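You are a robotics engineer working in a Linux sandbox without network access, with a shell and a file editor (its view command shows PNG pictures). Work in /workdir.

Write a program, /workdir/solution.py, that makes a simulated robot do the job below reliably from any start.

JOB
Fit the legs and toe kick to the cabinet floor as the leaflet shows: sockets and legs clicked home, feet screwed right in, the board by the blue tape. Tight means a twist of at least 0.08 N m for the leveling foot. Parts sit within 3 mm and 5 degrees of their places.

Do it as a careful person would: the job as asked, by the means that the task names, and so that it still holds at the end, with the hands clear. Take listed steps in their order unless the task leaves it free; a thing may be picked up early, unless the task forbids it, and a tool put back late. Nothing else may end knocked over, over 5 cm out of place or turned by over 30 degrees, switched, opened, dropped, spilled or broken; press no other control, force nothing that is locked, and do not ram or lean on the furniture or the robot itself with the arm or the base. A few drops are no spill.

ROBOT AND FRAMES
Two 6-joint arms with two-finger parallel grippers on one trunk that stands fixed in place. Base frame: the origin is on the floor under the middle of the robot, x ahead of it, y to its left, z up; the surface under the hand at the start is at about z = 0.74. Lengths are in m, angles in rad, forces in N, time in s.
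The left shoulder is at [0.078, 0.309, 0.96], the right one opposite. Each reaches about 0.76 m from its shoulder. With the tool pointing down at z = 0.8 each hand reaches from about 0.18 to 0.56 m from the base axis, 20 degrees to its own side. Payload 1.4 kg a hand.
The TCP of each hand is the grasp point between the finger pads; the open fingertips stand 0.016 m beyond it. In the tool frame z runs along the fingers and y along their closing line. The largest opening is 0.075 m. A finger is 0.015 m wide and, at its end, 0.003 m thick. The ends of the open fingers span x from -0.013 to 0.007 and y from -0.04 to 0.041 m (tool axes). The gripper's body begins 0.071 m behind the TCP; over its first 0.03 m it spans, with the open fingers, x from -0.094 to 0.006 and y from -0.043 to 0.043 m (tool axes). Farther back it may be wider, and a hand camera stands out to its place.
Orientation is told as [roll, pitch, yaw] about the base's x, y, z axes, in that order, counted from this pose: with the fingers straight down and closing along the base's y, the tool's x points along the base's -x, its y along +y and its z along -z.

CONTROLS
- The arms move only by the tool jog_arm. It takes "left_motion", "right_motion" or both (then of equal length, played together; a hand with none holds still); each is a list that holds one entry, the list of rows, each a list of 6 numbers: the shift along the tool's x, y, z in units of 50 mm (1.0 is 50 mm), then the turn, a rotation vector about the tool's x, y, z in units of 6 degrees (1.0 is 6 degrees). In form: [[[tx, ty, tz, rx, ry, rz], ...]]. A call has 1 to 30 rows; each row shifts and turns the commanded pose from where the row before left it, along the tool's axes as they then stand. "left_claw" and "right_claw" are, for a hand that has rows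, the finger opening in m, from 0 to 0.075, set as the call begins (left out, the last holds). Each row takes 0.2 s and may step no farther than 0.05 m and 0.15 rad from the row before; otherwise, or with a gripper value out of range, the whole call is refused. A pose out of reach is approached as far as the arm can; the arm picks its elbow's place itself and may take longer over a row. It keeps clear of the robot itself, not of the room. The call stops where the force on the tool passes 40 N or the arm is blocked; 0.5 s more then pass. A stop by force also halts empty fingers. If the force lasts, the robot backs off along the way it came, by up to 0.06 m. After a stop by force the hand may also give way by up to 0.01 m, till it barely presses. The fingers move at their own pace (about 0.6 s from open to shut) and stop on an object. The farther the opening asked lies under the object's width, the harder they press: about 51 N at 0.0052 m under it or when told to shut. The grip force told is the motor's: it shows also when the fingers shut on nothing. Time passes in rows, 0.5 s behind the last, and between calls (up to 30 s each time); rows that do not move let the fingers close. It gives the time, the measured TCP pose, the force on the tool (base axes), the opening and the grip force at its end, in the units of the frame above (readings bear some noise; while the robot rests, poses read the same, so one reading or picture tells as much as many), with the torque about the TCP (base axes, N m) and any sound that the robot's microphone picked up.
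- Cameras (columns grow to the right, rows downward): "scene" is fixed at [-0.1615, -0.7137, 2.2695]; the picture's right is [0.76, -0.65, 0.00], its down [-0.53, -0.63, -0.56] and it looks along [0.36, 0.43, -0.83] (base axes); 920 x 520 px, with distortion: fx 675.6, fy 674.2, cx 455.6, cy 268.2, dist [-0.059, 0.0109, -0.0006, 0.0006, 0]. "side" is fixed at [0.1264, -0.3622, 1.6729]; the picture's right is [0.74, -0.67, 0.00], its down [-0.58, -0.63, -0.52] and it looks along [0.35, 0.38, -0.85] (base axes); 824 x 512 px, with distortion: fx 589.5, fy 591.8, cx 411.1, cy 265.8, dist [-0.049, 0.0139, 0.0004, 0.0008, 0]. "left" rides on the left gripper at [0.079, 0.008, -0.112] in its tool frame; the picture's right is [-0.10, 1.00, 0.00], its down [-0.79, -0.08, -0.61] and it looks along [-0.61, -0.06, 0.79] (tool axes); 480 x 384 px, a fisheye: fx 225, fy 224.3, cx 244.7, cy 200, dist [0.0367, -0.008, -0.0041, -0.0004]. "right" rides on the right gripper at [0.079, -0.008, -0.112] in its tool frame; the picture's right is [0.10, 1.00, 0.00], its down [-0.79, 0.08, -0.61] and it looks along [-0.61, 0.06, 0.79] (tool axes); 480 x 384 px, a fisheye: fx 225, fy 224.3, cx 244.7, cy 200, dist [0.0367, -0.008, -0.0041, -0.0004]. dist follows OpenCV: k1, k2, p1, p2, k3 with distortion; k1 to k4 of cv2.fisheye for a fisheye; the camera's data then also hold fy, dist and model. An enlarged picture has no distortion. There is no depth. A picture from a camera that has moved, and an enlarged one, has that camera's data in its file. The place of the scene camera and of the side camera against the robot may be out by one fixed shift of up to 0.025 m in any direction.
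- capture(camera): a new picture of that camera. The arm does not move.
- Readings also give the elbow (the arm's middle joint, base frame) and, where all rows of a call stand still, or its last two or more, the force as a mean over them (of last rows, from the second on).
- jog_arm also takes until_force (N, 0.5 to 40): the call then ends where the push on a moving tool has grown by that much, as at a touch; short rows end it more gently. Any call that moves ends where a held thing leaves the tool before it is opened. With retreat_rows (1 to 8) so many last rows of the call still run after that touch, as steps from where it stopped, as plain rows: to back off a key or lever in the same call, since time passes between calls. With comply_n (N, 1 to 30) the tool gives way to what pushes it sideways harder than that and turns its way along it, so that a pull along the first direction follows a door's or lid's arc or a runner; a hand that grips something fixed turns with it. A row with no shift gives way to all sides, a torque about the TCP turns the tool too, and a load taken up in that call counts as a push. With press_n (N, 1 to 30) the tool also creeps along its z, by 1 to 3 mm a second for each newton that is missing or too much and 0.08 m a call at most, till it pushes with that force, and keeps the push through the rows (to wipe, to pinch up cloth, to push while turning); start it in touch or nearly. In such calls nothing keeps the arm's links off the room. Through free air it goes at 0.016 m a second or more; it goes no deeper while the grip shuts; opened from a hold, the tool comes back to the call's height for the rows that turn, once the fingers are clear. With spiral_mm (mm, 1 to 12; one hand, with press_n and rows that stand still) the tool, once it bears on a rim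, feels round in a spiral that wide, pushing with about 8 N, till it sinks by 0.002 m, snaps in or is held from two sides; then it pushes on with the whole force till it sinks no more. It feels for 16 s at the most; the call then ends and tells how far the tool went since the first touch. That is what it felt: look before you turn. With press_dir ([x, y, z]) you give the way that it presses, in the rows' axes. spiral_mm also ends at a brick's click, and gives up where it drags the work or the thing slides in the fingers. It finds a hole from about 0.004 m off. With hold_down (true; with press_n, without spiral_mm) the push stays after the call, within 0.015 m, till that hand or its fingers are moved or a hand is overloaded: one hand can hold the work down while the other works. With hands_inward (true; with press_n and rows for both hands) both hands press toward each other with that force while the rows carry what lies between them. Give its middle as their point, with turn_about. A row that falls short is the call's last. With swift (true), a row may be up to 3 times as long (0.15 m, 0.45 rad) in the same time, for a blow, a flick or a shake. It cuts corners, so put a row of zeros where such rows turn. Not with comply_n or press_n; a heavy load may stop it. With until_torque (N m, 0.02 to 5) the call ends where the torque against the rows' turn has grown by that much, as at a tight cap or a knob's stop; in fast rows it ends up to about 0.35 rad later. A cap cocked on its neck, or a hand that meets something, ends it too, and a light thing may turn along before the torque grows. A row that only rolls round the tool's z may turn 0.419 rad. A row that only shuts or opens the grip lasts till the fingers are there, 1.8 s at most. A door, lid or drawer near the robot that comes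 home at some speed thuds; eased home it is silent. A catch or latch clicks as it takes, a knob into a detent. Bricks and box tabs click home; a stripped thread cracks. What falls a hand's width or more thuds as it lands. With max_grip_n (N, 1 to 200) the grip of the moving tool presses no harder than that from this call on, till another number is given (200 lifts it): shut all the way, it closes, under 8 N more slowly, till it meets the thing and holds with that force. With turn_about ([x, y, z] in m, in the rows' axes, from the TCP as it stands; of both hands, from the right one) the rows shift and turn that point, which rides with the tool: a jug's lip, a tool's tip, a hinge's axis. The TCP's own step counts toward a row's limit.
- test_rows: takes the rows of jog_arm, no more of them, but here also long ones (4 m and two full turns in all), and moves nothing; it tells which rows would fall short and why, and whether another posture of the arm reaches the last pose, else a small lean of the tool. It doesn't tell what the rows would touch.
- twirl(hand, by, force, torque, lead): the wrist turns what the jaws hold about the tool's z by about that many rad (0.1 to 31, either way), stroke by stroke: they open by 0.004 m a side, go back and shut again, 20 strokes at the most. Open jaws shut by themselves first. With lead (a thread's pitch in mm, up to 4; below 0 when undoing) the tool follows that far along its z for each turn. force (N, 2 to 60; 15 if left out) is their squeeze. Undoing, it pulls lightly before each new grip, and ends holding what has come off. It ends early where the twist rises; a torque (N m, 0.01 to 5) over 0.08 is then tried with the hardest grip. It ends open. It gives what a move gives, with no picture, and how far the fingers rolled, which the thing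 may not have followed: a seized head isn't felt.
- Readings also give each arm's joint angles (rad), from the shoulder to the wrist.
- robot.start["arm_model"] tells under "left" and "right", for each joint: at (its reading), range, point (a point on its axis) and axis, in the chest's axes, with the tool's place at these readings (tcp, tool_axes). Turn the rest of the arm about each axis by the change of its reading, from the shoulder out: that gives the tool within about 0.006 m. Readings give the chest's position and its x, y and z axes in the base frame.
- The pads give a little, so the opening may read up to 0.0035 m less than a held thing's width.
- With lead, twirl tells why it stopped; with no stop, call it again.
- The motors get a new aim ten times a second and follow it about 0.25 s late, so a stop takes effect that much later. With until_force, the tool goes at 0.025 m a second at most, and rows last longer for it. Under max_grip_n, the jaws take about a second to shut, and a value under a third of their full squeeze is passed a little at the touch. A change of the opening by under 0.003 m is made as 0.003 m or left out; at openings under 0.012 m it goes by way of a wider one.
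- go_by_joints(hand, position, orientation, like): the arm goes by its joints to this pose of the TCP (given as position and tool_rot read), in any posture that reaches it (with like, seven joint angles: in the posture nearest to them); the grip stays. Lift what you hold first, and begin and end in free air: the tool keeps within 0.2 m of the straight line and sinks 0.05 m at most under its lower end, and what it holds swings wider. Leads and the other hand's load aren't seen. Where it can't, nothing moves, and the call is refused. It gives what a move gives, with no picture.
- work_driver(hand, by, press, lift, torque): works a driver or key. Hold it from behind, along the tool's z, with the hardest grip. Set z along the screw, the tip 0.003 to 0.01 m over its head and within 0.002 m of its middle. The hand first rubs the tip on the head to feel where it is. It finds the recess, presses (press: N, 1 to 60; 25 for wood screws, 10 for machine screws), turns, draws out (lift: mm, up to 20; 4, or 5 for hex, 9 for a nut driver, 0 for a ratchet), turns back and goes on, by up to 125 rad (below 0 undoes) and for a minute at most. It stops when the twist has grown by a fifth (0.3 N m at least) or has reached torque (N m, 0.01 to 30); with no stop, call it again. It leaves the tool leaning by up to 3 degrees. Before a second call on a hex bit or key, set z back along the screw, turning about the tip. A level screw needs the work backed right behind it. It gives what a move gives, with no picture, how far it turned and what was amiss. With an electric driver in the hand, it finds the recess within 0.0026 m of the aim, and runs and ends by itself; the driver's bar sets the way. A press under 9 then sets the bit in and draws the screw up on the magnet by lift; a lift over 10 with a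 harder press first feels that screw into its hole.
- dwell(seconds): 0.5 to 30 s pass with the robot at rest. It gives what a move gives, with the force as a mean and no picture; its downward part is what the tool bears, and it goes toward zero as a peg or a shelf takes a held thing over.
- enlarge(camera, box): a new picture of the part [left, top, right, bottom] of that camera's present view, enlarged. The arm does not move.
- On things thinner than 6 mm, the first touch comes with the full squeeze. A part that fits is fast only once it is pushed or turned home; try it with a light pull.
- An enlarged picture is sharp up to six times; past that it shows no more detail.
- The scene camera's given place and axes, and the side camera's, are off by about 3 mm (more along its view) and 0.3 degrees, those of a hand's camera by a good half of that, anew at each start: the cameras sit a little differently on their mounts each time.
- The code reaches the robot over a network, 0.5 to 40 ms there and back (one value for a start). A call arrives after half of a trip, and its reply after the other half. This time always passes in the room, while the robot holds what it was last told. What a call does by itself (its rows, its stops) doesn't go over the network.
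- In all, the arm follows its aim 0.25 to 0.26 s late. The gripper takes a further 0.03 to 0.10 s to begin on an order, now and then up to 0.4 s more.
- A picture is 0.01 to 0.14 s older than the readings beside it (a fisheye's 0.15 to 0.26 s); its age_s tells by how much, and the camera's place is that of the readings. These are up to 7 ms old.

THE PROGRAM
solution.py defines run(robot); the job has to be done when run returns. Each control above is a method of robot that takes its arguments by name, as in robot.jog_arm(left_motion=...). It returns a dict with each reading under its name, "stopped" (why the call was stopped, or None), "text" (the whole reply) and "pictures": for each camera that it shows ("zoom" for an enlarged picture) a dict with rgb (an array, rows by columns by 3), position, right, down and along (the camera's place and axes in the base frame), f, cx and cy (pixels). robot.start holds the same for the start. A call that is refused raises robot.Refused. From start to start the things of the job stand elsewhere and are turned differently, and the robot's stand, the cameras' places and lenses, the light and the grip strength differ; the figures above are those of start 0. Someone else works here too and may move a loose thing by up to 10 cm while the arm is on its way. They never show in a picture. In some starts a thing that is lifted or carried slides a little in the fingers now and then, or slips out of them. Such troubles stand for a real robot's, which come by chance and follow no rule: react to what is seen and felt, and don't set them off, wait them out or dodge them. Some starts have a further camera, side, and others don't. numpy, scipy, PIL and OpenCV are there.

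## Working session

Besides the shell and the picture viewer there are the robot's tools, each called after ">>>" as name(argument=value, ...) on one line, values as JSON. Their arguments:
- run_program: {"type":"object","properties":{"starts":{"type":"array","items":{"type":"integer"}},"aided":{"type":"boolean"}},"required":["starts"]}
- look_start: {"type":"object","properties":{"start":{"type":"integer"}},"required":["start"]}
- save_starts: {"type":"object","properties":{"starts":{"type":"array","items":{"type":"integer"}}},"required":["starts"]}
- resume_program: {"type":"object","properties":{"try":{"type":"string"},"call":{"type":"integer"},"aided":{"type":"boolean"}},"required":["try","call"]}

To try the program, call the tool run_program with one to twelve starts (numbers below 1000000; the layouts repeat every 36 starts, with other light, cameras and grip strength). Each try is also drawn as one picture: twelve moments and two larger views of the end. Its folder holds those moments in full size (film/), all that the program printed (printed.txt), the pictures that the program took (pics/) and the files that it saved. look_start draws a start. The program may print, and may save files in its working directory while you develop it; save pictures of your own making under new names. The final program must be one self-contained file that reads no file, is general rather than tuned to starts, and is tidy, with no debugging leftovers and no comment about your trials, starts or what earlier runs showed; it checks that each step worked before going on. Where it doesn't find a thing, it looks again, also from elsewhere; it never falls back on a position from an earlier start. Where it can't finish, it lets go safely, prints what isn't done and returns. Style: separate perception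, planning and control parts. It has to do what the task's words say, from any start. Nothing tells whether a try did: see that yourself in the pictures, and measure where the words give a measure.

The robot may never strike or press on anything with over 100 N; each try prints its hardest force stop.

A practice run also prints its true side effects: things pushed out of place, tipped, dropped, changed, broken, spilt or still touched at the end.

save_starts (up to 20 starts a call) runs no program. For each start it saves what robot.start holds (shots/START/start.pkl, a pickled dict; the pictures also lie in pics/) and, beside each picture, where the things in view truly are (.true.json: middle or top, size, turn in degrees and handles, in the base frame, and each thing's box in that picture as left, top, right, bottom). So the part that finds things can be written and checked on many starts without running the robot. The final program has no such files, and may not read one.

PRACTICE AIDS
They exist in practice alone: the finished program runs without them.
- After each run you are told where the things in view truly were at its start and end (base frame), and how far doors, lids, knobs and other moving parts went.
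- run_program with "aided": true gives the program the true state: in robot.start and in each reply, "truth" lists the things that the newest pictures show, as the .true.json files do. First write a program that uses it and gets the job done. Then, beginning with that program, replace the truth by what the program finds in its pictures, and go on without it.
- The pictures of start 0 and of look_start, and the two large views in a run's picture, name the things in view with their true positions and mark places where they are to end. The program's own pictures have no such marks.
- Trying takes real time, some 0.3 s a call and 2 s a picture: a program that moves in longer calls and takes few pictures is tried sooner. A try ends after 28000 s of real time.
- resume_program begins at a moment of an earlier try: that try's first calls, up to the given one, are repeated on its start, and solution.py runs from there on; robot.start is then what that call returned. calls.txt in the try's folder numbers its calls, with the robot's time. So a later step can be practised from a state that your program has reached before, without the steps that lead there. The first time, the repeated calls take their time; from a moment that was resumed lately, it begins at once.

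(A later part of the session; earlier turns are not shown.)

View /workdir/v/a.png

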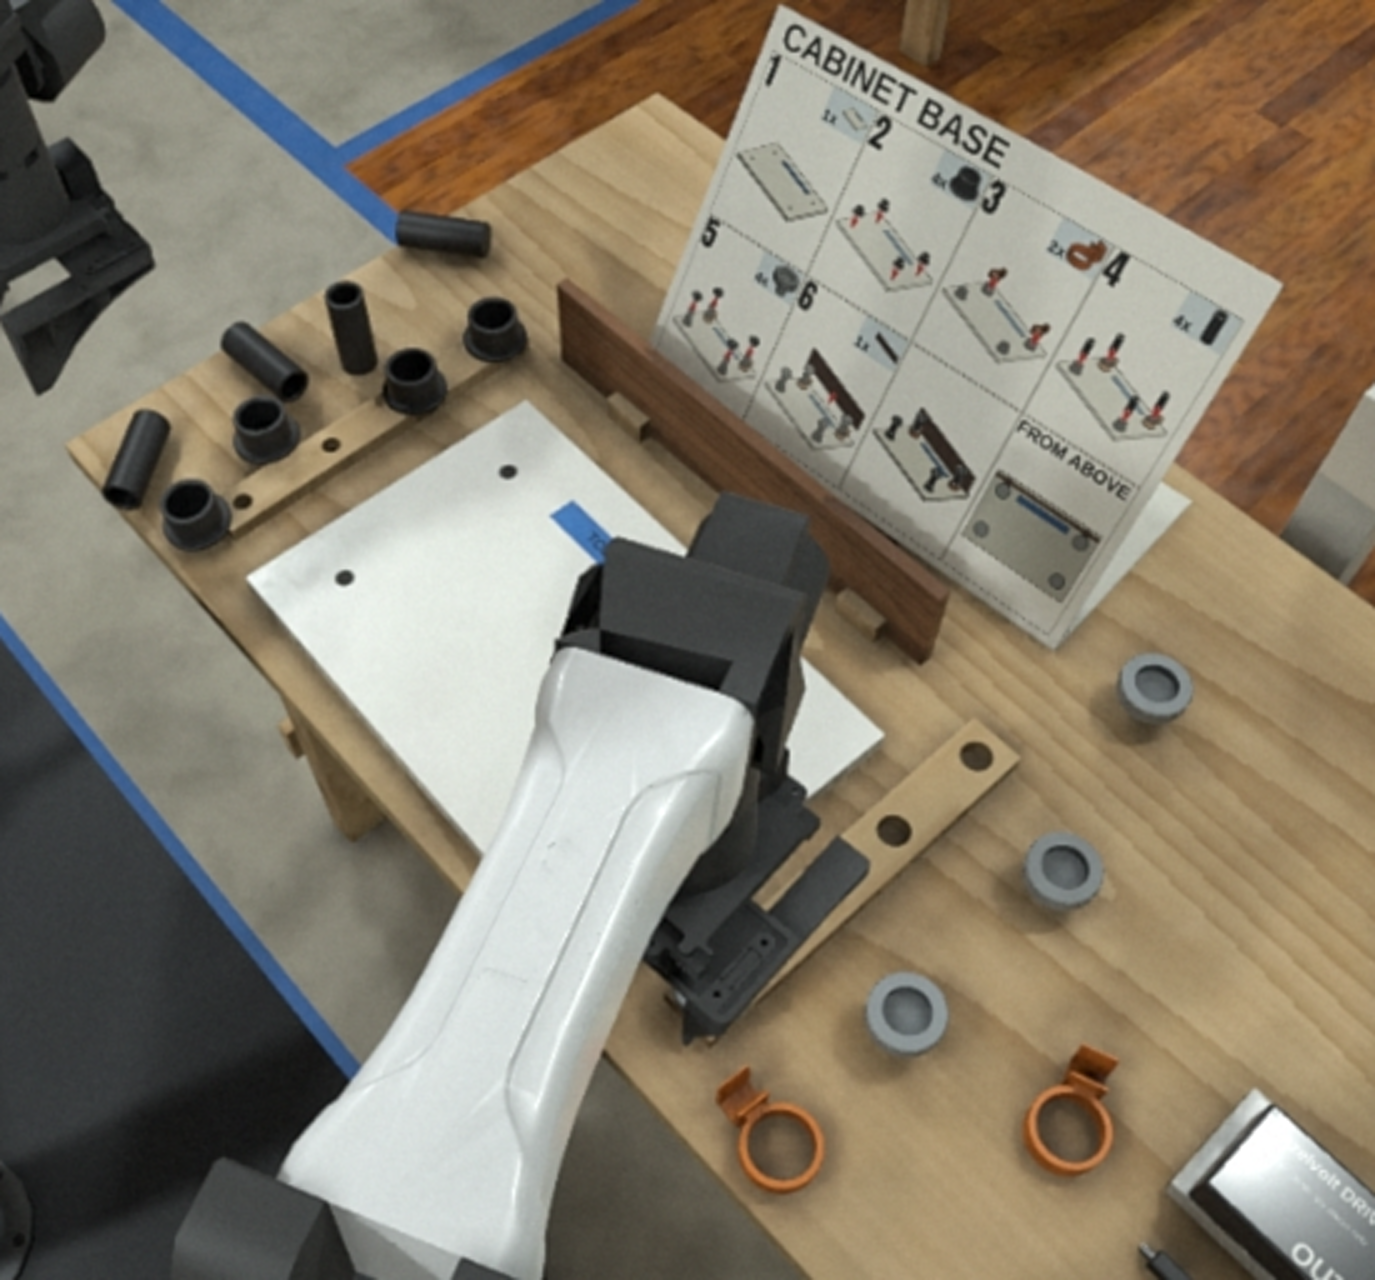

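```bash
cd /workdir; cat > lib_truth.py <<'E'
import json,pickle
def truth(s):
    th={}
    for c in ['scene','side','left','right']:
        try: t=json.load(open(f'shots/{s}/pics/000_{c}.true.json'))['things']
        except Exception: continue
        for x in t: th[(x['name'],tuple(x['centre']))]=x
    return [th[k] for k in sorted(th)]
def start(s): return pickle.load(open(f'shots/{s}/start.pkl','rb'))
E
python3 -c "
from lib_truth import *
for s in list(range(38))+[72,108]:
    t=truth(s); d=start(s)
    f=lambda n:[x for x in t if x['name']==n]
    print(s,len(t),list(d['pictures'])[3:],'floor',f('cabinet floor')[0]['centre'],f('cabinet floor')[0]['size'],f('cabinet floor')[0]['yaw'],'board',[(x['centre'],x['yaw'],x['tilt']) for x in f('toe kick board')],'stilt',[x['tilt'] for x in f('leg socket')],'ltilt',[x['tilt'] for x in f('cabinet leg')],'ftilt',[x['tilt'] for x in f('leveling foot')],'ct',[x['tilt'] for x in f('toe kick clip')])
"
python3 -c "
import cv2,numpy as np
for k in range(3):
    ims=[]
    for s in range(12*k,12*k+12):
        im=cv2.imread(f'shots/{s}/pics/000_side.png'); im=cv2.resize(im,(660,410)); cv2.putText(im,str(s),(5,30),0,1,(0,255,255),2); ims.append(im)
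    cv2.imwrite(f'v/side{k}.png',np.vstack([np.hstack(ims[i*3:i*3+3]) for i in range(4)]))
"
```

```text
0 16 ['side'] floor [0.462, 0.115, 0.749] [0.41, 0.27, 0.018] -92.0 board [([0.667, 0.138, 0.784], -90.0, 0)] stilt [3, 2, 0, 0] ltilt [90, 90, 0, 90] ftilt [0, 0, 0, 0] ct [0, 0]
1 16 ['side'] floor [0.369, 0.237, 0.749] [0.41, 0.27, 0.018] -89.0 board [([0.568, 0.22, 0.784], -90.0, 0)] stilt [0, 0, 0, 0] ltilt [90, 90, 90, 90] ftilt [0, 0, 0, 0] ct [0, 0]
2 16 ['side'] floor [0.366, 0.084, 0.749] [0.41, 0.27, 0.018] -88.0 board [([0.568, 0.07, 0.784], -90.0, 0)] stilt [0, 0, 0, 32] ltilt [90, 90, 90, 90] ftilt [0, 0, 0, 0] ct [0, 0]
3 16 ['side'] floor [0.383, 0.055, 0.749] [0.41, 0.27, 0.018] -87.0 board [([0.568, 0.07, 0.784], -90.0, 0)] stilt [0, 0, 0, 0] ltilt [90, 90, 90, 90] ftilt [0, 0, 0, 0] ct [0, 0]
4 16 ['side'] floor [0.377, 0.174, 0.749] [0.41, 0.27, 0.018] -96.0 board [([0.568, 0.17, 0.784], -90.0, 0)] stilt [0, 0, 0, 0] ltilt [90, 90, 90, 0] ftilt [0, 0, 0, 0] ct [0, 0]
5 16 ['side'] floor [0.465, 0.119, 0.749] [0.41, 0.27, 0.018] -90.0 board [([0.668, 0.12, 0.784], -90.0, 0)] stilt [0, 0, 0, 0] ltilt [90, 90, 90, 90] ftilt [0, 0, 0, 0] ct [0, 0]
6 16 ['side'] floor [0.335, 0.173, 0.749] [0.41, 0.27, 0.018] -87.0 board [([0.518, 0.17, 0.784], -90.0, 0)] stilt [0, 0, 0, 0] ltilt [90, 90, 90, 90] ftilt [0, 0, 0, 0] ct [0, 0]
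7 16 ['side'] floor [0.379, 0.379, 0.749] [0.41, 0.27, 0.018] -44.0 board [([0.506, 0.563, 0.784], -39.0, 0)] stilt [0, 0, 0, 0] ltilt [90, 90, 90, 90] ftilt [0, 0, 0, 0] ct [0, 0]
8 16 ['side'] floor [0.425, 0.168, 0.749] [0.41, 0.27, 0.018] -97.0 board [([0.618, 0.17, 0.784], -90.0, 0)] stilt [0, 0, 0, 0] ltilt [90, 90, 90, 0] ftilt [0, 0, 0, 0] ct [0, 0]
9 16 ['side'] floor [0.376, 0.076, 0.749] [0.41, 0.27, 0.018] -93.0 board [([0.568, 0.07, 0.784], -90.0, 0)] stilt [0, 0, 0, 32] ltilt [90, 90, 90, 90] ftilt [0, 0, 0, 0] ct [0, 0]
10 16 ['side'] floor [0.479, 0.01, 0.749] [0.41, 0.27, 0.018] -94.0 board [([0.668, 0.02, 0.784], -90.0, 0)] stilt [0, 0, 0, 0] ltilt [90, 0, 90, 0] ftilt [0, 0, 0, 0] ct [0, 0]
11 16 ['side'] floor [0.38, 0.276, 0.749] [0.41, 0.27, 0.018] -89.0 board [([0.567, 0.281, 0.784], -90.0, 0)] stilt [0, 0, 0, 0] ltilt [90, 90, 90, 90] ftilt [0, 0, 0, 0] ct [0, 0]
12 16 ['side'] floor [0.435, 0.168, 0.749] [0.41, 0.27, 0.018] -90.0 board [([0.618, 0.17, 0.784], -90.0, 0)] stilt [0, 0, 0, 0] ltilt [90, 90, 90, 90] ftilt [0, 0, 0, 0] ct [0, 0]
13 16 ['side'] floor [0.367, 0.072, 0.749] [0.41, 0.27, 0.018] -89.0 board [([0.568, 0.07, 0.784], -90.0, 0)] stilt [0, 0, 0, 0] ltilt [90, 90, 90, 90] ftilt [0, 0, 0, 0] ct [0, 0]
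14 16 ['side'] floor [0.375, 0.202, 0.749] [0.41, 0.27, 0.018] -92.0 board [([0.568, 0.22, 0.784], -90.0, 0)] stilt [0, 0, 0, 0] ltilt [90, 90, 90, 0] ftilt [0, 0, 0, 0] ct [0, 0]
15 16 ['side'] floor [0.496, 0.189, 0.749] [0.41, 0.27, 0.018] -91.0 board [([0.668, 0.17, 0.784], -90.0, 0)] stilt [0, 0, 0, 0] ltilt [90, 0, 90, 90] ftilt [0, 0, 0, 0] ct [0, 0]
16 16 ['side'] floor [0.371, 0.066, 0.749] [0.41, 0.27, 0.018] -87.0 board [([0.568, 0.07, 0.784], -90.0, 0)] stilt [0, 0, 0, 0] ltilt [90, 90, 90, 90] ftilt [0, 0, 0, 0] ct [0, 0]
17 16 ['side'] floor [0.223, 0.473, 0.749] [0.41, 0.27, 0.018] -43.0 board [([0.352, 0.593, 0.784], -45.0, 0)] stilt [2, 0, 0, 0] ltilt [90, 90, 90, 90] ftilt [0, 0, 0, 0] ct [0, 0]
18 16 ['side'] floor [0.493, 0.105, 0.749] [0.41, 0.27, 0.018] -89.0 board [([0.668, 0.12, 0.784], -90.0, 0)] stilt [3, 32, 0, 0] ltilt [90, 90, 90, 90] ftilt [0, 0, 0, 0] ct [0, 0]
19 16 ['side'] floor [0.431, 0.075, 0.749] [0.41, 0.27, 0.018] -89.0 board [([0.646, 0.095, 0.784], -90.0, 0)] stilt [0, 0, 0, 0] ltilt [90, 90, 90, 90] ftilt [0, 0, 0, 0] ct [0, 0]
20 16 ['side'] floor [0.434, 0.18, 0.749] [0.41, 0.27, 0.018] -93.0 board [([0.618, 0.17, 0.784], -90.0, 0)] stilt [32, 0, 0, 0] ltilt [90, 90, 90, 90] ftilt [0, 0, 0, 0] ct [0, 0]
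21 16 ['side'] floor [0.474, 0.074, 0.749] [0.41, 0.27, 0.018] -94.0 board [([0.668, 0.07, 0.784], -90.0, 0)] stilt [0, 0, 32, 0] ltilt [90, 0, 90, 90] ftilt [0, 0, 0, 0] ct [0, 0]
22 16 ['side'] floor [0.421, 0.059, 0.749] [0.41, 0.27, 0.018] -89.0 board [([0.618, 0.07, 0.784], -90.0, 0)] stilt [0, 0, 0, 0] ltilt [90, 90, 90, 90] ftilt [0, 0, 0, 0] ct [0, 0]
23 16 ['side'] floor [0.471, 0.154, 0.749] [0.41, 0.27, 0.018] -94.0 board [([0.693, 0.147, 0.784], -90.0, 0)] stilt [32, 0, 0, 0] ltilt [90, 90, 90, 90] ftilt [0, 0, 0, 0] ct [0, 0]
24 16 ['side'] floor [0.438, 0.051, 0.749] [0.41, 0.27, 0.018] -90.0 board [([0.618, 0.07, 0.784], -90.0, 0)] stilt [2, 0, 0, 0] ltilt [90, 90, 90, 90] ftilt [0, 0, 0, 0] ct [0, 0]
25 16 ['side'] floor [0.343, 0.208, 0.749] [0.41, 0.27, 0.018] -89.0 board [([0.518, 0.22, 0.784], -90.0, 0)] stilt [0, 0, 0, 0] ltilt [90, 0, 90, 90] ftilt [0, 0, 0, 0] ct [0, 0]
26 16 ['side'] floor [0.339, 0.066, 0.749] [0.41, 0.27, 0.018] -93.0 board [([0.518, 0.07, 0.784], -90.0, 0)] stilt [32, 0, 0, 0] ltilt [90, 90, 90, 90] ftilt [0, 0, 0, 0] ct [0, 0]
27 16 ['side'] floor [0.493, 0.021, 0.749] [0.41, 0.27, 0.018] -89.0 board [([0.695, 0.01, 0.784], -90.0, 0)] stilt [0, 0, 32, 0] ltilt [90, 90, 90, 90] ftilt [0, 0, 0, 0] ct [0, 0]
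28 16 ['side'] floor [0.483, 0.116, 0.749] [0.41, 0.27, 0.018] -89.0 board [([0.668, 0.12, 0.784], -90.0, 0)] stilt [2, 0, 0, 0] ltilt [90, 0, 90, 90] ftilt [0, 0, 0, 0] ct [0, 0]
29 16 ['side'] floor [0.395, 0.113, 0.749] [0.41, 0.27, 0.018] -90.0 board [([0.613, 0.147, 0.784], -89.0, 0)] stilt [2, 0, 0, 0] ltilt [90, 0, 90, 90] ftilt [0, 0, 0, 0] ct [0, 0]
30 16 ['side'] floor [0.369, 0.162, 0.749] [0.41, 0.27, 0.018] -89.0 board [([0.568, 0.17, 0.784], -90.0, 0)] stilt [2, 0, 0, 0] ltilt [90, 90, 90, 90] ftilt [0, 0, 0, 0] ct [0, 0]
31 16 ['side'] floor [0.349, 0.085, 0.749] [0.41, 0.27, 0.018] -91.0 board [([0.568, 0.07, 0.784], -90.0, 0)] stilt [0, 0, 0, 0] ltilt [90, 0, 90, 90] ftilt [0, 0, 0, 0] ct [0, 0]
32 16 ['side'] floor [0.358, 0.203, 0.749] [0.41, 0.27, 0.018] -88.0 board [([0.568, 0.22, 0.784], -90.0, 0)] stilt [0, 0, 0, 0] ltilt [90, 90, 90, 0] ftilt [0, 0, 0, 0] ct [0, 0]
33 16 ['side'] floor [0.382, 0.101, 0.749] [0.41, 0.27, 0.018] -92.0 board [([0.568, 0.12, 0.784], -90.0, 0)] stilt [0, 0, 0, 0] ltilt [90, 90, 90, 90] ftilt [0, 0, 0, 0] ct [0, 0]
34 16 ['side'] floor [0.384, 0.281, 0.749] [0.41, 0.27, 0.018] -94.0 board [([0.568, 0.27, 0.784], -90.0, 0)] stilt [0, 0, 0, 0] ltilt [90, 90, 0, 90] ftilt [0, 0, 0, 0] ct [0, 0]
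35 16 ['side'] floor [0.431, 0.076, 0.749] [0.41, 0.27, 0.018] -84.0 board [([0.618, 0.07, 0.784], -90.0, 0)] stilt [0, 0, 3, 0] ltilt [90, 90, 90, 90] ftilt [0, 0, 0, 0] ct [0, 0]
36 16 ['side'] floor [0.462, 0.115, 0.749] [0.41, 0.27, 0.018] -92.0 board [([0.667, 0.138, 0.784], -90.0, 0)] stilt [3, 2, 0, 0] ltilt [90, 90, 0, 90] ftilt [0, 0, 0, 0] ct [0, 0]
37 16 ['side'] floor [0.369, 0.237, 0.749] [0.41, 0.27, 0.018] -89.0 board [([0.568, 0.22, 0.784], -90.0, 0)] stilt [0, 0, 0, 0] ltilt [90, 90, 90, 90] ftilt [0, 0, 0, 0] ct [0, 0]
72 16 ['side'] floor [0.462, 0.115, 0.749] [0.41, 0.27, 0.018] -92.0 board [([0.667, 0.138, 0.784], -90.0, 0)] stilt [3, 2, 0, 0] ltilt [90, 90, 0, 90] ftilt [0, 0, 0, 0] ct [0, 0]
108 16 ['side'] floor [0.462, 0.115, 0.749] [0.41, 0.27, 0.018] -92.0 board [([0.667, 0.138, 0.784], -90.0, 0)] stilt [3, 2, 0, 0] ltilt [90, 90, 0, 90] ftilt [0, 0, 0, 0] ct [0, 0]
```

View /workdir/v/side0.png

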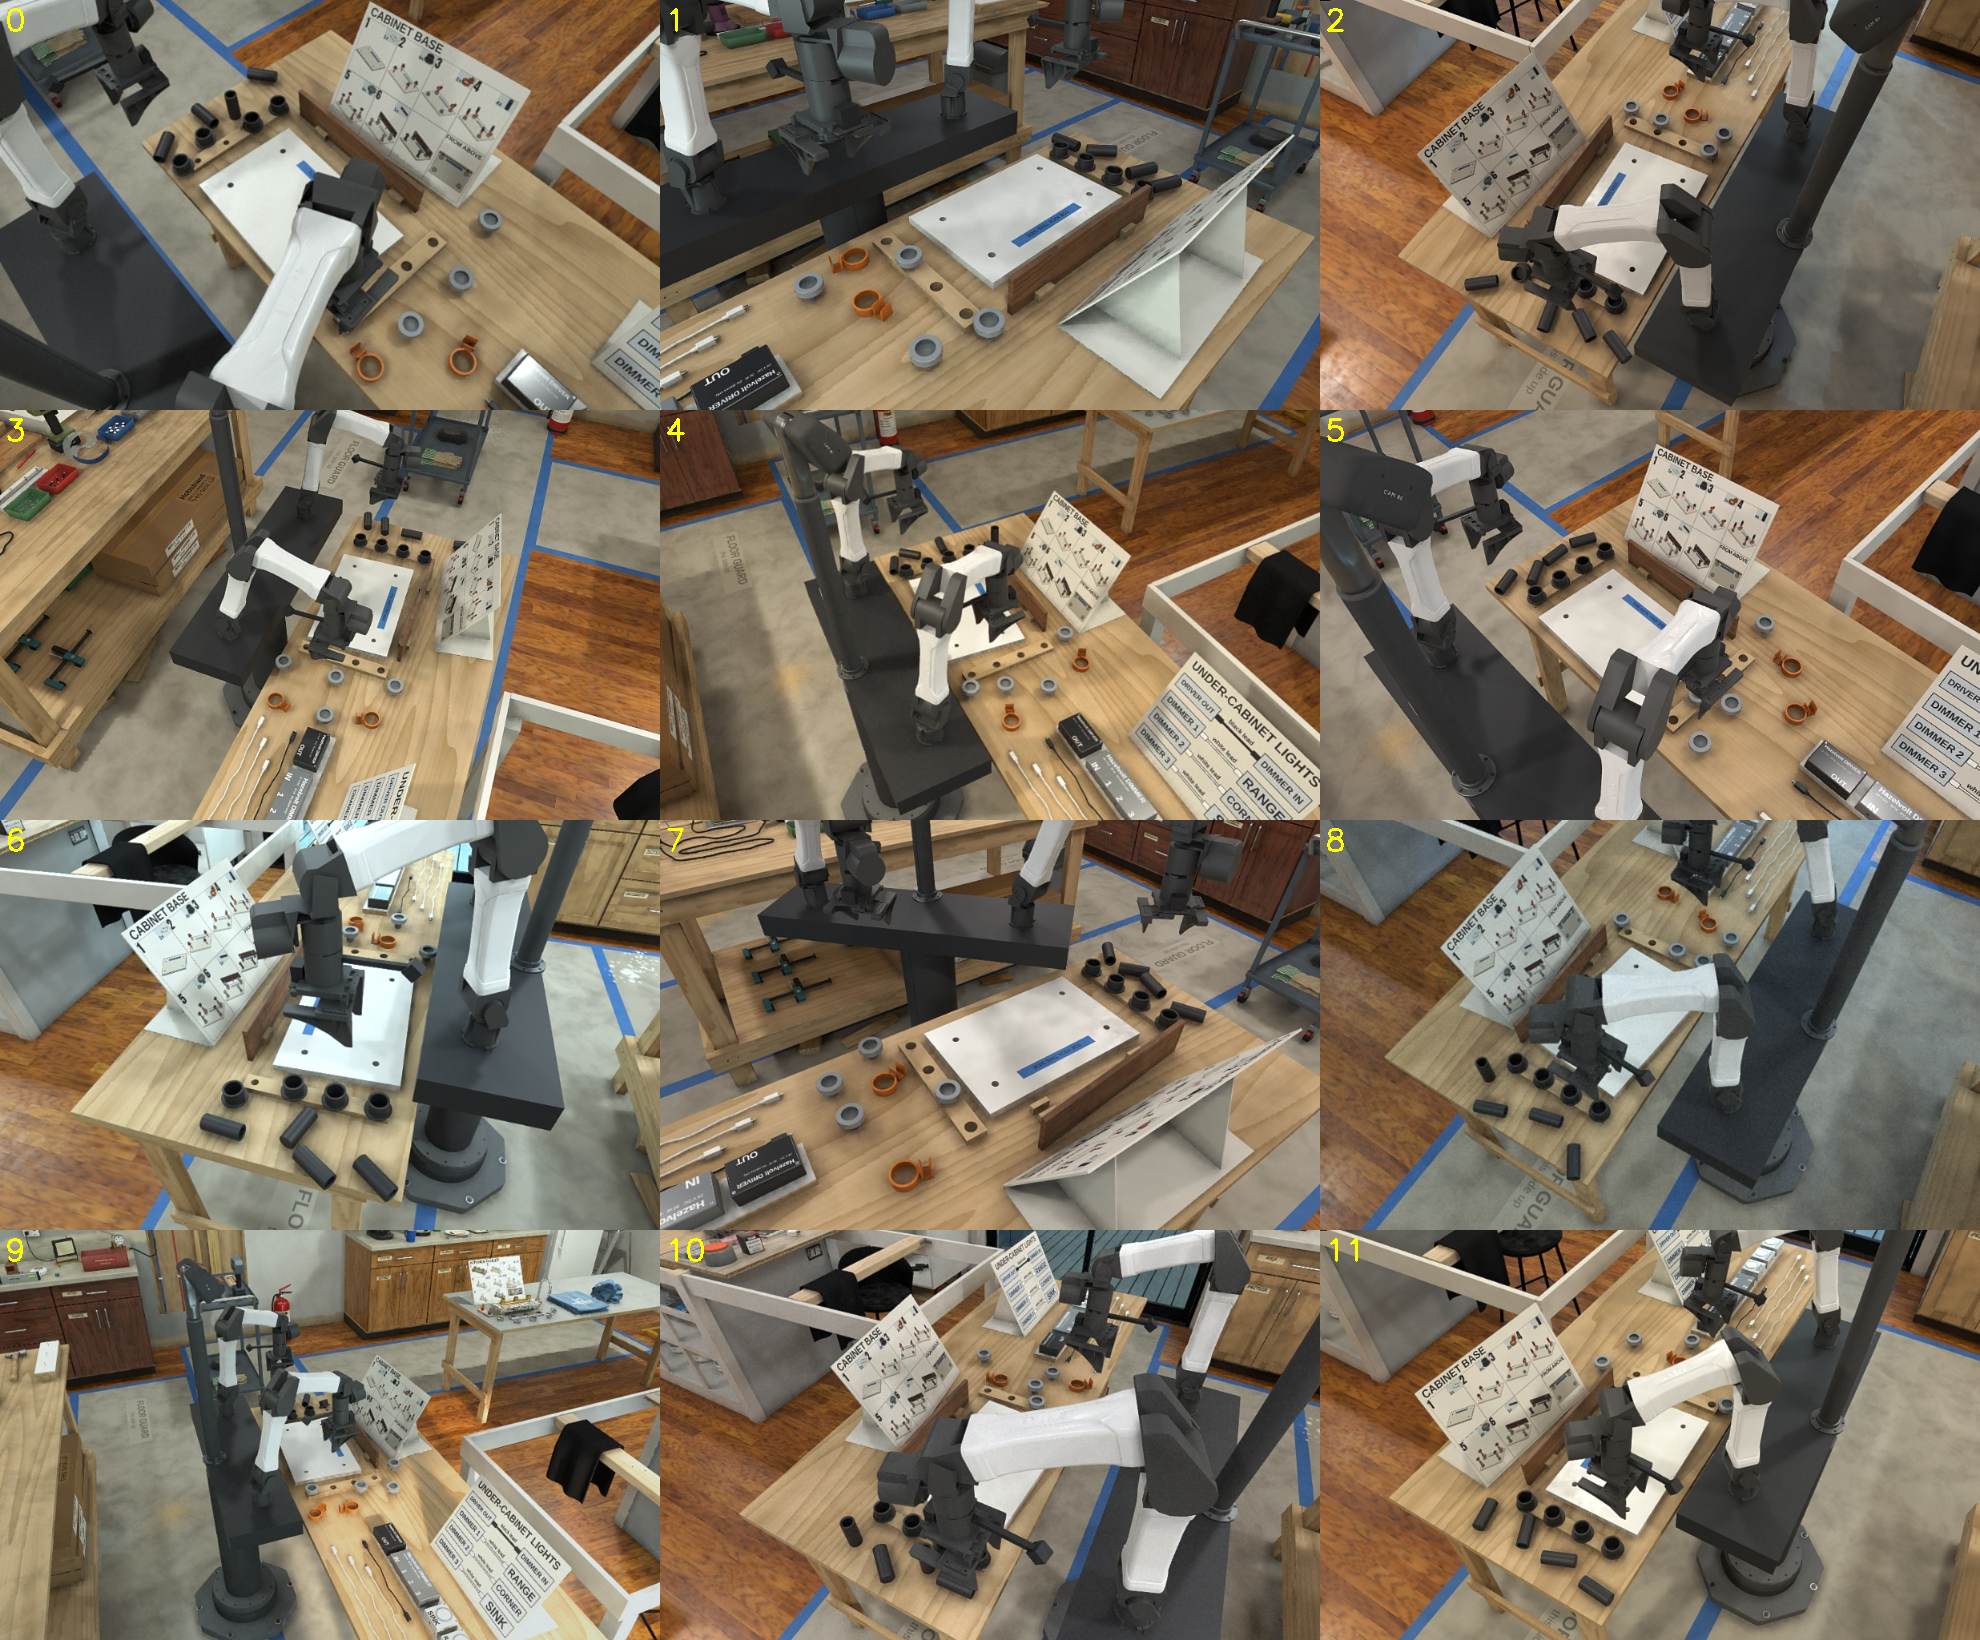

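```bash
cd /workdir; python3 -c "
import cv2,numpy as np
from lib_truth import *
for k in range(3):
    ims=[]
    for s in range(12*k,12*k+12):
        im=cv2.imread(f'shots/{s}/pics/000_scene.png'); im=cv2.resize(im,(660,373)); cv2.putText(im,str(s),(5,30),0,1,(0,255,255),2); ims.append(im)
    cv2.imwrite(f'v/scene{k}.png',np.vstack([np.hstack(ims[i*3:i*3+3]) for i in range(4)]))
for s in list(range(38)):
    d=start(s); p=d['pictures']
    print(s,p['scene']['position'],p['scene']['f'],p['scene']['rgb'].shape,p['side']['position'],p['side']['f'],p['side']['rgb'].shape,p['left']['f'],p['left']['cx'],p['left']['cy'],p['left']['rgb'].shape, d['chest position'][2])
"
```

```text
0 [-0.1615 -0.7137  2.2695] 675.6 (520, 920, 3) [ 0.1264 -0.3622  1.6729] 589.5 (512, 824, 3) 225.0 244.7 200.0 (384, 480, 3) 0.9601
1 [ 0.0628 -0.6182  1.8302] 675.6 (520, 920, 3) [ 0.9416 -0.361   1.3548] 559.4 (512, 824, 3) 225.0 244.7 200.0 (384, 480, 3) 0.9601
2 [ 0.8683 -0.128   1.7013] 597.6 (520, 920, 3) [-0.0263  0.707   1.9858] 650.1 (512, 824, 3) 225.0 244.7 200.0 (384, 480, 3) 0.96
3 [-0.1744 -0.9992  2.2355] 675.6 (520, 920, 3) [ 0.7191 -1.1257  2.1752] 666.4 (512, 824, 3) 225.0 244.7 200.0 (384, 480, 3) 0.9598
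4 [1.0706 0.097  1.5154] 653.0 (520, 920, 3) [-0.1484 -1.0278  2.0023] 666.4 (512, 824, 3) 225.0 244.7 200.0 (384, 480, 3) 0.96
5 [0.1223 0.8669 1.8745] 643.5 (520, 920, 3) [-0.0984 -0.5696  1.8753] 666.4 (512, 824, 3) 225.0 244.7 200.0 (384, 480, 3) 0.9599
6 [ 1.22   -0.4781  1.636 ] 675.6 (520, 920, 3) [0.1828 0.9418 1.4137] 517.6 (512, 824, 3) 225.0 244.7 200.0 (384, 480, 3) 0.9601
7 [ 0.8942 -0.588   1.6199] 675.6 (520, 920, 3) [1.1298 0.4349 1.4272] 543.5 (512, 824, 3) 225.0 244.7 200.0 (384, 480, 3) 0.9599
8 [ 0.2397 -0.4426  1.691 ] 587.6 (520, 920, 3) [-0.0447  0.8309  1.9681] 666.4 (512, 824, 3) 225.0 244.7 200.0 (384, 480, 3) 0.9601
9 [ 1.1307 -0.18    1.4012] 631.2 (520, 920, 3) [-0.2067 -1.6686  2.0573] 666.4 (512, 824, 3) 225.0 244.7 200.0 (384, 480, 3) 0.9599
10 [0.9565 0.5336 1.5377] 546.6 (520, 920, 3) [0.156  0.6309 1.5378] 484.5 (512, 824, 3) 225.0 244.7 200.0 (384, 480, 3) 0.9599
11 [ 0.7169 -0.5124  1.4181] 550.8 (520, 920, 3) [-0.109   1.0033  1.873 ] 655.7 (512, 824, 3) 225.0 244.7 200.0 (384, 480, 3) 0.9598
12 [0.1888 0.6727 1.6189] 478.4 (520, 920, 3) [-0.3653  0.8661  2.1853] 666.4 (512, 824, 3) 225.0 244.7 200.0 (384, 480, 3) 0.96
13 [ 0.2281 -0.4633  1.6581] 555.0 (520, 920, 3) [-0.2359 -0.71    2.2643] 666.4 (512, 824, 3) 225.0 244.7 200.0 (384, 480, 3) 0.9601
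14 [ 0.023  -0.6614  1.8153] 675.6 (520, 920, 3) [ 0.6457 -0.451   1.5598] 537.2 (512, 824, 3) 225.0 244.7 200.0 (384, 480, 3) 0.9598
15 [-0.0116 -0.9165  2.1049] 675.6 (520, 920, 3) [ 1.0871 -0.5562  1.7772] 666.4 (512, 824, 3) 225.0 244.7 200.0 (384, 480, 3) 0.96
16 [ 0.7553 -0.5208  1.5902] 503.1 (520, 920, 3) [-0.2581 -0.9741  2.1278] 666.4 (512, 824, 3) 225.0 244.7 200.0 (384, 480, 3) 0.96
17 [-0.8521  0.3894  1.6117] 675.6 (520, 920, 3) [ 0.5009 -0.187   1.6007] 525.2 (512, 824, 3) 225.0 244.7 200.0 (384, 480, 3) 0.9601
18 [1.1795 0.1395 1.5259] 642.9 (520, 920, 3) [0.3806 0.8998 1.4889] 517.2 (512, 824, 3) 225.0 244.7 200.0 (384, 480, 3) 0.96
19 [-0.1586 -0.7851  2.2326] 675.6 (520, 920, 3) [-0.1186  0.9346  2.2327] 666.4 (512, 824, 3) 225.0 244.7 200.0 (384, 480, 3) 0.9601
20 [ 0.868  -0.4658  1.4684] 517.1 (520, 920, 3) [-0.0585 -0.649   1.7977] 666.4 (512, 824, 3) 225.0 244.7 200.0 (384, 480, 3) 0.9599
21 [0.4078 0.7622 1.5075] 477.3 (520, 920, 3) [ 0.7933 -0.5917  1.5043] 514.0 (512, 824, 3) 225.0 244.7 200.0 (384, 480, 3) 0.9599
22 [-0.1496 -0.8892  2.2282] 675.6 (520, 920, 3) [ 0.0988 -0.4874  1.6458] 542.6 (512, 824, 3) 225.0 244.7 200.0 (384, 480, 3) 0.96
23 [0.8371 0.8207 1.452 ] 496.9 (520, 920, 3) [-0.2271 -1.4564  2.2481] 666.4 (512, 824, 3) 225.0 244.7 200.0 (384, 480, 3) 0.96
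24 [ 0.9655 -0.554   1.411 ] 572.6 (520, 920, 3) [0.1467 0.1037 1.8255] 666.4 (512, 824, 3) 225.0 244.7 200.0 (384, 480, 3) 0.9601
25 [0.7784 0.7803 1.4905] 530.6 (520, 920, 3) [-0.0907  0.4767  2.0894] 666.4 (512, 824, 3) 225.0 244.7 200.0 (384, 480, 3) 0.9599
26 [-0.1888  0.9497  2.2308] 675.6 (520, 920, 3) [0.8078 0.6596 1.411 ] 518.3 (512, 824, 3) 225.0 244.7 200.0 (384, 480, 3) 0.9601
27 [-0.0571 -0.7447  1.8214] 675.6 (520, 920, 3) [0.0668 0.7875 1.8215] 614.7 (512, 824, 3) 225.0 244.7 200.0 (384, 480, 3) 0.96
28 [-0.2028  0.9337  2.2031] 675.6 (520, 920, 3) [0.304  0.6614 1.6289] 460.9 (512, 824, 3) 225.0 244.7 200.0 (384, 480, 3) 0.96
29 [ 0.2018 -0.538   1.6534] 558.5 (520, 920, 3) [-0.2812  0.9745  2.23  ] 666.4 (512, 824, 3) 225.0 244.7 200.0 (384, 480, 3) 0.96
30 [0.6196 0.6301 1.6766] 463.9 (520, 920, 3) [-0.1117  0.7164  1.961 ] 666.4 (512, 824, 3) 225.0 244.7 200.0 (384, 480, 3) 0.96
31 [ 0.2066 -0.5313  1.6637] 594.8 (520, 920, 3) [-0.2889 -0.7728  2.2557] 666.4 (512, 824, 3) 225.0 244.7 200.0 (384, 480, 3) 0.9601
32 [-0.3234  1.4248  1.7518] 675.6 (520, 920, 3) [0.7678 0.6857 1.5648] 455.9 (512, 824, 3) 225.0 244.7 200.0 (384, 480, 3) 0.9601
33 [ 0.9927 -0.4211  1.3981] 567.5 (520, 920, 3) [-0.2548  1.3644  1.7887] 666.4 (512, 824, 3) 225.0 244.7 200.0 (384, 480, 3) 0.9599
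34 [-0.5642  1.1782  2.0027] 675.6 (520, 920, 3) [ 1.063  -0.0586  1.529 ] 571.1 (512, 824, 3) 225.0 244.7 200.0 (384, 480, 3) 0.9599
35 [-0.0843 -0.5183  1.9578] 675.6 (520, 920, 3) [0.1438 0.7334 1.9578] 626.1 (512, 824, 3) 225.0 244.7 200.0 (384, 480, 3) 0.9599
36 [-0.0265  0.7094  1.9326] 609.0 (520, 920, 3) [ 0.213  -0.4412  1.6587] 567.5 (512, 824, 3) 225.0 244.7 200.0 (384, 480, 3) 0.9602
37 [ 0.0573 -0.6018  1.8426] 675.6 (520, 920, 3) [0.9784 0.1899 1.5856] 643.8 (512, 824, 3) 225.0 244.7 200.0 (384, 480, 3) 0.96
```

View /workdir/v/scene0.png

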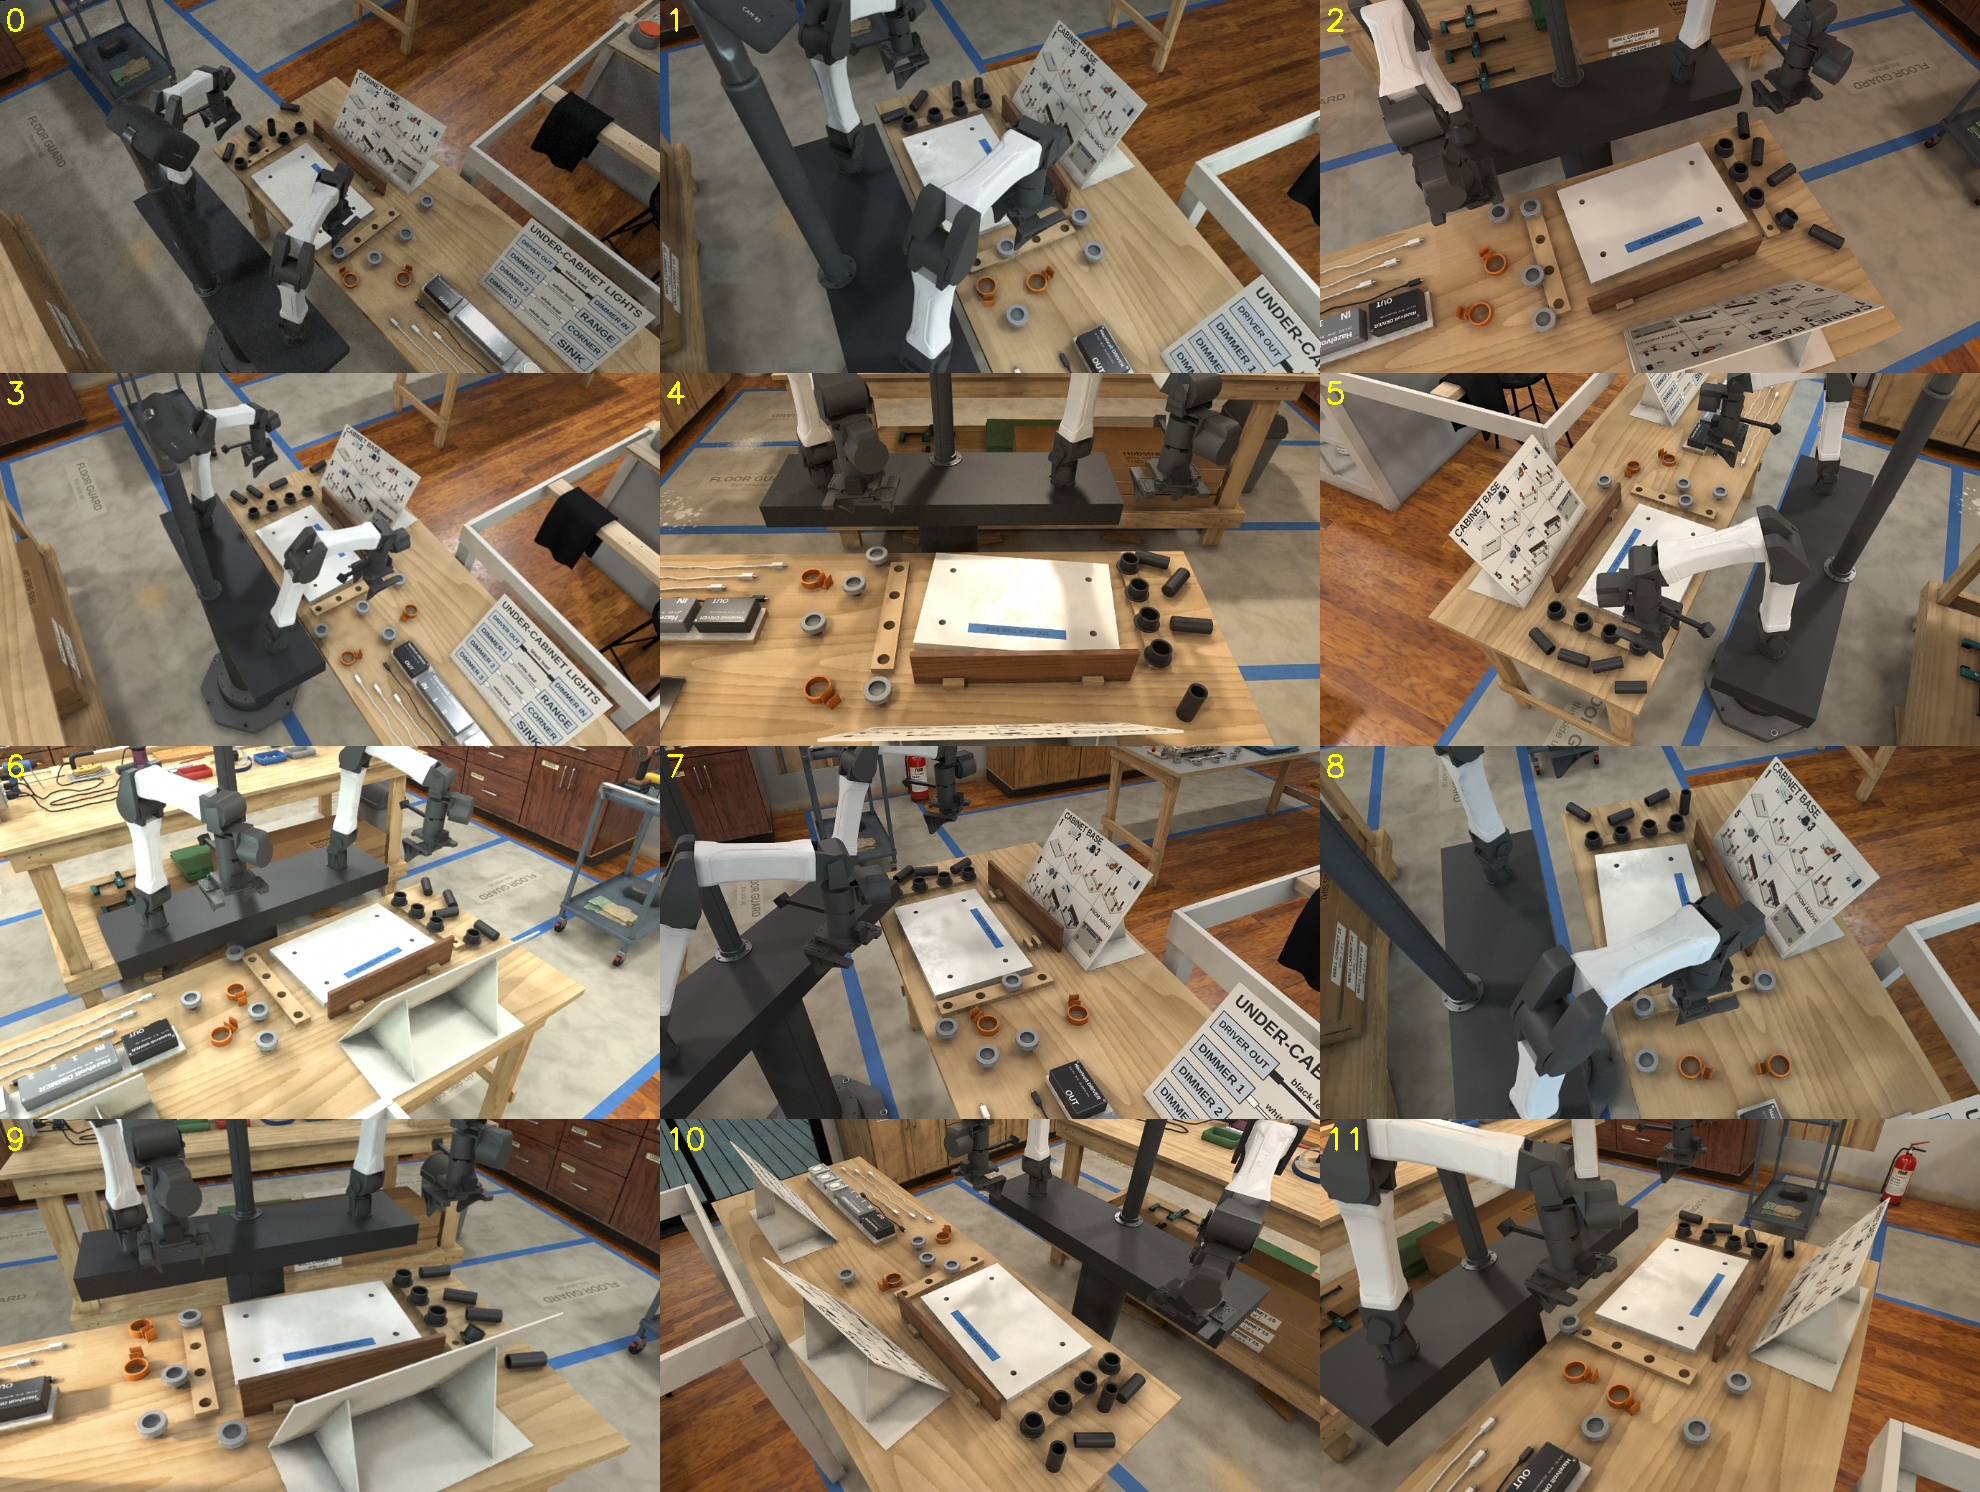

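```bash
cd /workdir; cat > solution.py <<'E'
import numpy as np, cv2, json
def proj(p, X):
    d=np.asarray(X)-p['position']; c=np.array([d@p['right'],d@p['down'],d@p['along']])
    x,y=c[0]/c[2],c[1]/c[2]; r2=x*x+y*y; k=p['dist']; s=1+k[0]*r2+k[1]*r2*r2
    return np.array([p['cx']+p['f']*x*s,p['cy']+p['fy']*y*s])
def run(robot):
    st=robot.start
    print([k for k in st], [a for a in dir(robot) if not a.startswith('__')])
    print(st.get('truth'))
    th=st['truth']
    if isinstance(th,dict): th=th.get('things',th)
    for cam in ['scene','side']:
        p=st['pictures'][cam]
        H,W=p['rgb'].shape[:2]
        for name in ['leg socket','leveling foot','toe kick clip','cabinet leg']:
            t=[x for x in th if x['name']==name][-1]
            u=proj(p,t['centre'])
            box=[int(u[0]-70),int(u[1]-45),int(u[0]+70),int(u[1]+45)]
            try:
                r=robot.enlarge(camera=cam,box=box)
                z=r['pictures']['zoom']; print(cam,name,box,{k:(v.shape if k=='rgb' else v) for k,v in z.items()}, r.get('clock'), r['text'][:300])
            except robot.Refused as e: print('refused',e)
E
```

```text
(no output)
```

>>> run_program(starts=[9], aided=true)

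```text
start 9: the program ran to its end; ended at 0 s after 8 calls; force stops 0; side effects: none; picture: runs/003_start9/film.png
truly, at the start (base frame, m): cabinet floor middle [0.376, 0.076, 0.749], turned -93.0 degrees; toe kick clip middle [0.373, -0.322, 0.755], turned 87.0 degrees; toe kick clip middle [0.256, -0.306, 0.755], turned -62.0 degrees; toe kick board middle [0.568, 0.07, 0.784], turned -90.0 degrees; leg socket middle [0.273, 0.338, 0.763], turned -90.0 degrees; cabinet leg middle [0.254, 0.443, 0.756], turned 82.0 degrees; leveling foot middle [0.272, -0.198, 0.759], turned -90.0 degrees; leg socket middle [0.358, 0.338, 0.763], turned -90.0 degrees; cabinet leg middle [0.379, 0.443, 0.756], turned 55.0 degrees; leveling foot middle [0.562, -0.292, 0.759], turned -177.0 degrees; leg socket middle [0.443, 0.338, 0.763], turned -90.0 degrees; cabinet leg middle [0.464, 0.454, 0.756], turned -116.0 degrees; leveling foot middle [0.452, -0.245, 0.759], turned 72.0 degrees; leg socket middle [0.528, 0.378, 0.761], turned 180.0 degrees; cabinet leg middle [0.627, 0.447, 0.756], turned -103.0 degrees; leveling foot middle [0.628, -0.162, 0.759], turned -109.0 degrees
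truly, at the end (base frame, m): cabinet floor middle [0.376, 0.076, 0.749], turned -93.0 degrees; toe kick clip middle [0.373, -0.322, 0.755], turned 87.0 degrees; toe kick clip middle [0.256, -0.306, 0.755], turned -62.0 degrees; toe kick board middle [0.568, 0.07, 0.784], turned -90.0 degrees; leg socket middle [0.273, 0.338, 0.763], turned -90.0 degrees; cabinet leg middle [0.254, 0.443, 0.756], turned 82.0 degrees; leveling foot middle [0.272, -0.198, 0.759], turned -90.0 degrees; leg socket middle [0.358, 0.338, 0.763], turned -90.0 degrees; cabinet leg middle [0.379, 0.443, 0.756], turned 55.0 degrees; leveling foot middle [0.562, -0.292, 0.759], turned -177.0 degrees; leg socket middle [0.443, 0.338, 0.763], turned -90.0 degrees; cabinet leg middle [0.464, 0.454, 0.756], turned -116.0 degrees; leveling foot middle [0.452, -0.245, 0.759], turned 72.0 degrees; leg socket middle [0.528, 0.378, 0.761], turned 180.0 degrees; cabinet leg middle [0.627, 0.447, 0.756], turned -103.0 degrees; leveling foot middle [0.628, -0.162, 0.759], turned -109.0 degrees
one 5.67 times; it has an f, cx and cy of its own
scene leveling foot [264, 406, 404, 496] {'position': array([ 1.1307, -0.18  ,  1.4012]), 'right': array([0.3294, 0.9442, 0.    ]), 'down': array([ 0.5659, -0.1974, -0.8005]), 'along': array([-0.7558,  0.2636, -0.5994]), 'f': 3514.9, 'cx': 1145.3, 'cy': -771.8, 'age_s': 0.079, 'rgb': (518, 920, 3)} None 5.57 times; it has an f, cx and cy of its own
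scene toe kick clip [134, 252, 274, 342] {'position': array([ 1.1307, -0.18  ,  1.4012]), 'right': array([0.3294, 0.9442, 0.    ]), 'down': array([ 0.5659, -0.1974, -0.8005]), 'along': array([-0.7558,  0.2636, -0.5994]), 'f': 3561.4, 'cx': 1897.8, 'cy': 92.2, 'age_s': 0.072, 'rgb': (518, 920, 3)} None 5.64 times; it has an f, cx and cy of its own
scene cabinet leg [670, 295, 810, 385] {'position': array([ 1.1307, -0.18  ,  1.4012]), 'right': array([0.3294, 0.9442, 0.    ]), 'down': array([ 0.5659, -0.1974, -0.8005]), 'along': array([-0.7558,  0.2636, -0.5994]), 'f': 3534.7, 'cx': -1155.9, 'cy': -151.9, 'age_s': 0.056, 'rgb': (518, 920, 3)} None 5.60 times; it has an f, cx and cy of its own
side leg socket [335, 172, 475, 262] {'position': array([-0.2067, -1.6686,  2.0573]), 'right': array([ 0.9377, -0.3475,  0.    ]), 'down': array([-0.1992, -0.5375, -0.8194]), 'along': array([ 0.2848,  0.7683, -0.5733]), 'f': 3791.4, 'cx': 446.7, 'cy': 532.6, 'age_s': 0.081, 'rgb': (511, 824, 3)} None 5.69 times; it has an f, cx and cy of its own
side leveling foot [421, 248, 561, 338] {'position': array([-0.2067, -1.6686,  2.0573]), 'right': array([ 0.9377, -0.3475,  0.    ]), 'down': array([-0.1992, -0.5375, -0.8194]), 'along': array([ 0.2848,  0.7683, -0.5733]), 'f': 3787.9, 'cx': -43.4, 'cy': 101.2, 'age_s': 0.064, 'rgb': (511, 824, 3)} None 5.68 times; it has an f, cx and cy of its own
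side toe kick clip [327, 304, 467, 394] {'position': array([-0.2067, -1.6686,  2.0573]), 'right': array([ 0.9377, -0.3475,  0.    ]), 'down': array([-0.1992, -0.5375, -0.8194]), 'along': array([ 0.2848,  0.7683, -0.5733]), 'f': 3784.3, 'cx': 492.6, 'cy': -216.1, 'age_s': 0.057, 'rgb': (511, 824, 3)} None 5.68 times; it has an f, cx and cy of its own
side cabinet leg [352, 160, 492, 250] {'position': array([-0.2067, -1.6686,  2.0573]), 'right': array([ 0.9377, -0.3475,  0.    ]), 'down': array([-0.1992, -0.5375, -0.8194]), 'along': array([ 0.2848,  0.7683, -0.5733]), 'f': 3787.9, 'cx': 349.9, 'cy': 600.2, 'age_s': 0.097, 'rgb': (511, 824, 3)} None 5.68 times; it has an f, cx and cy of its own
```

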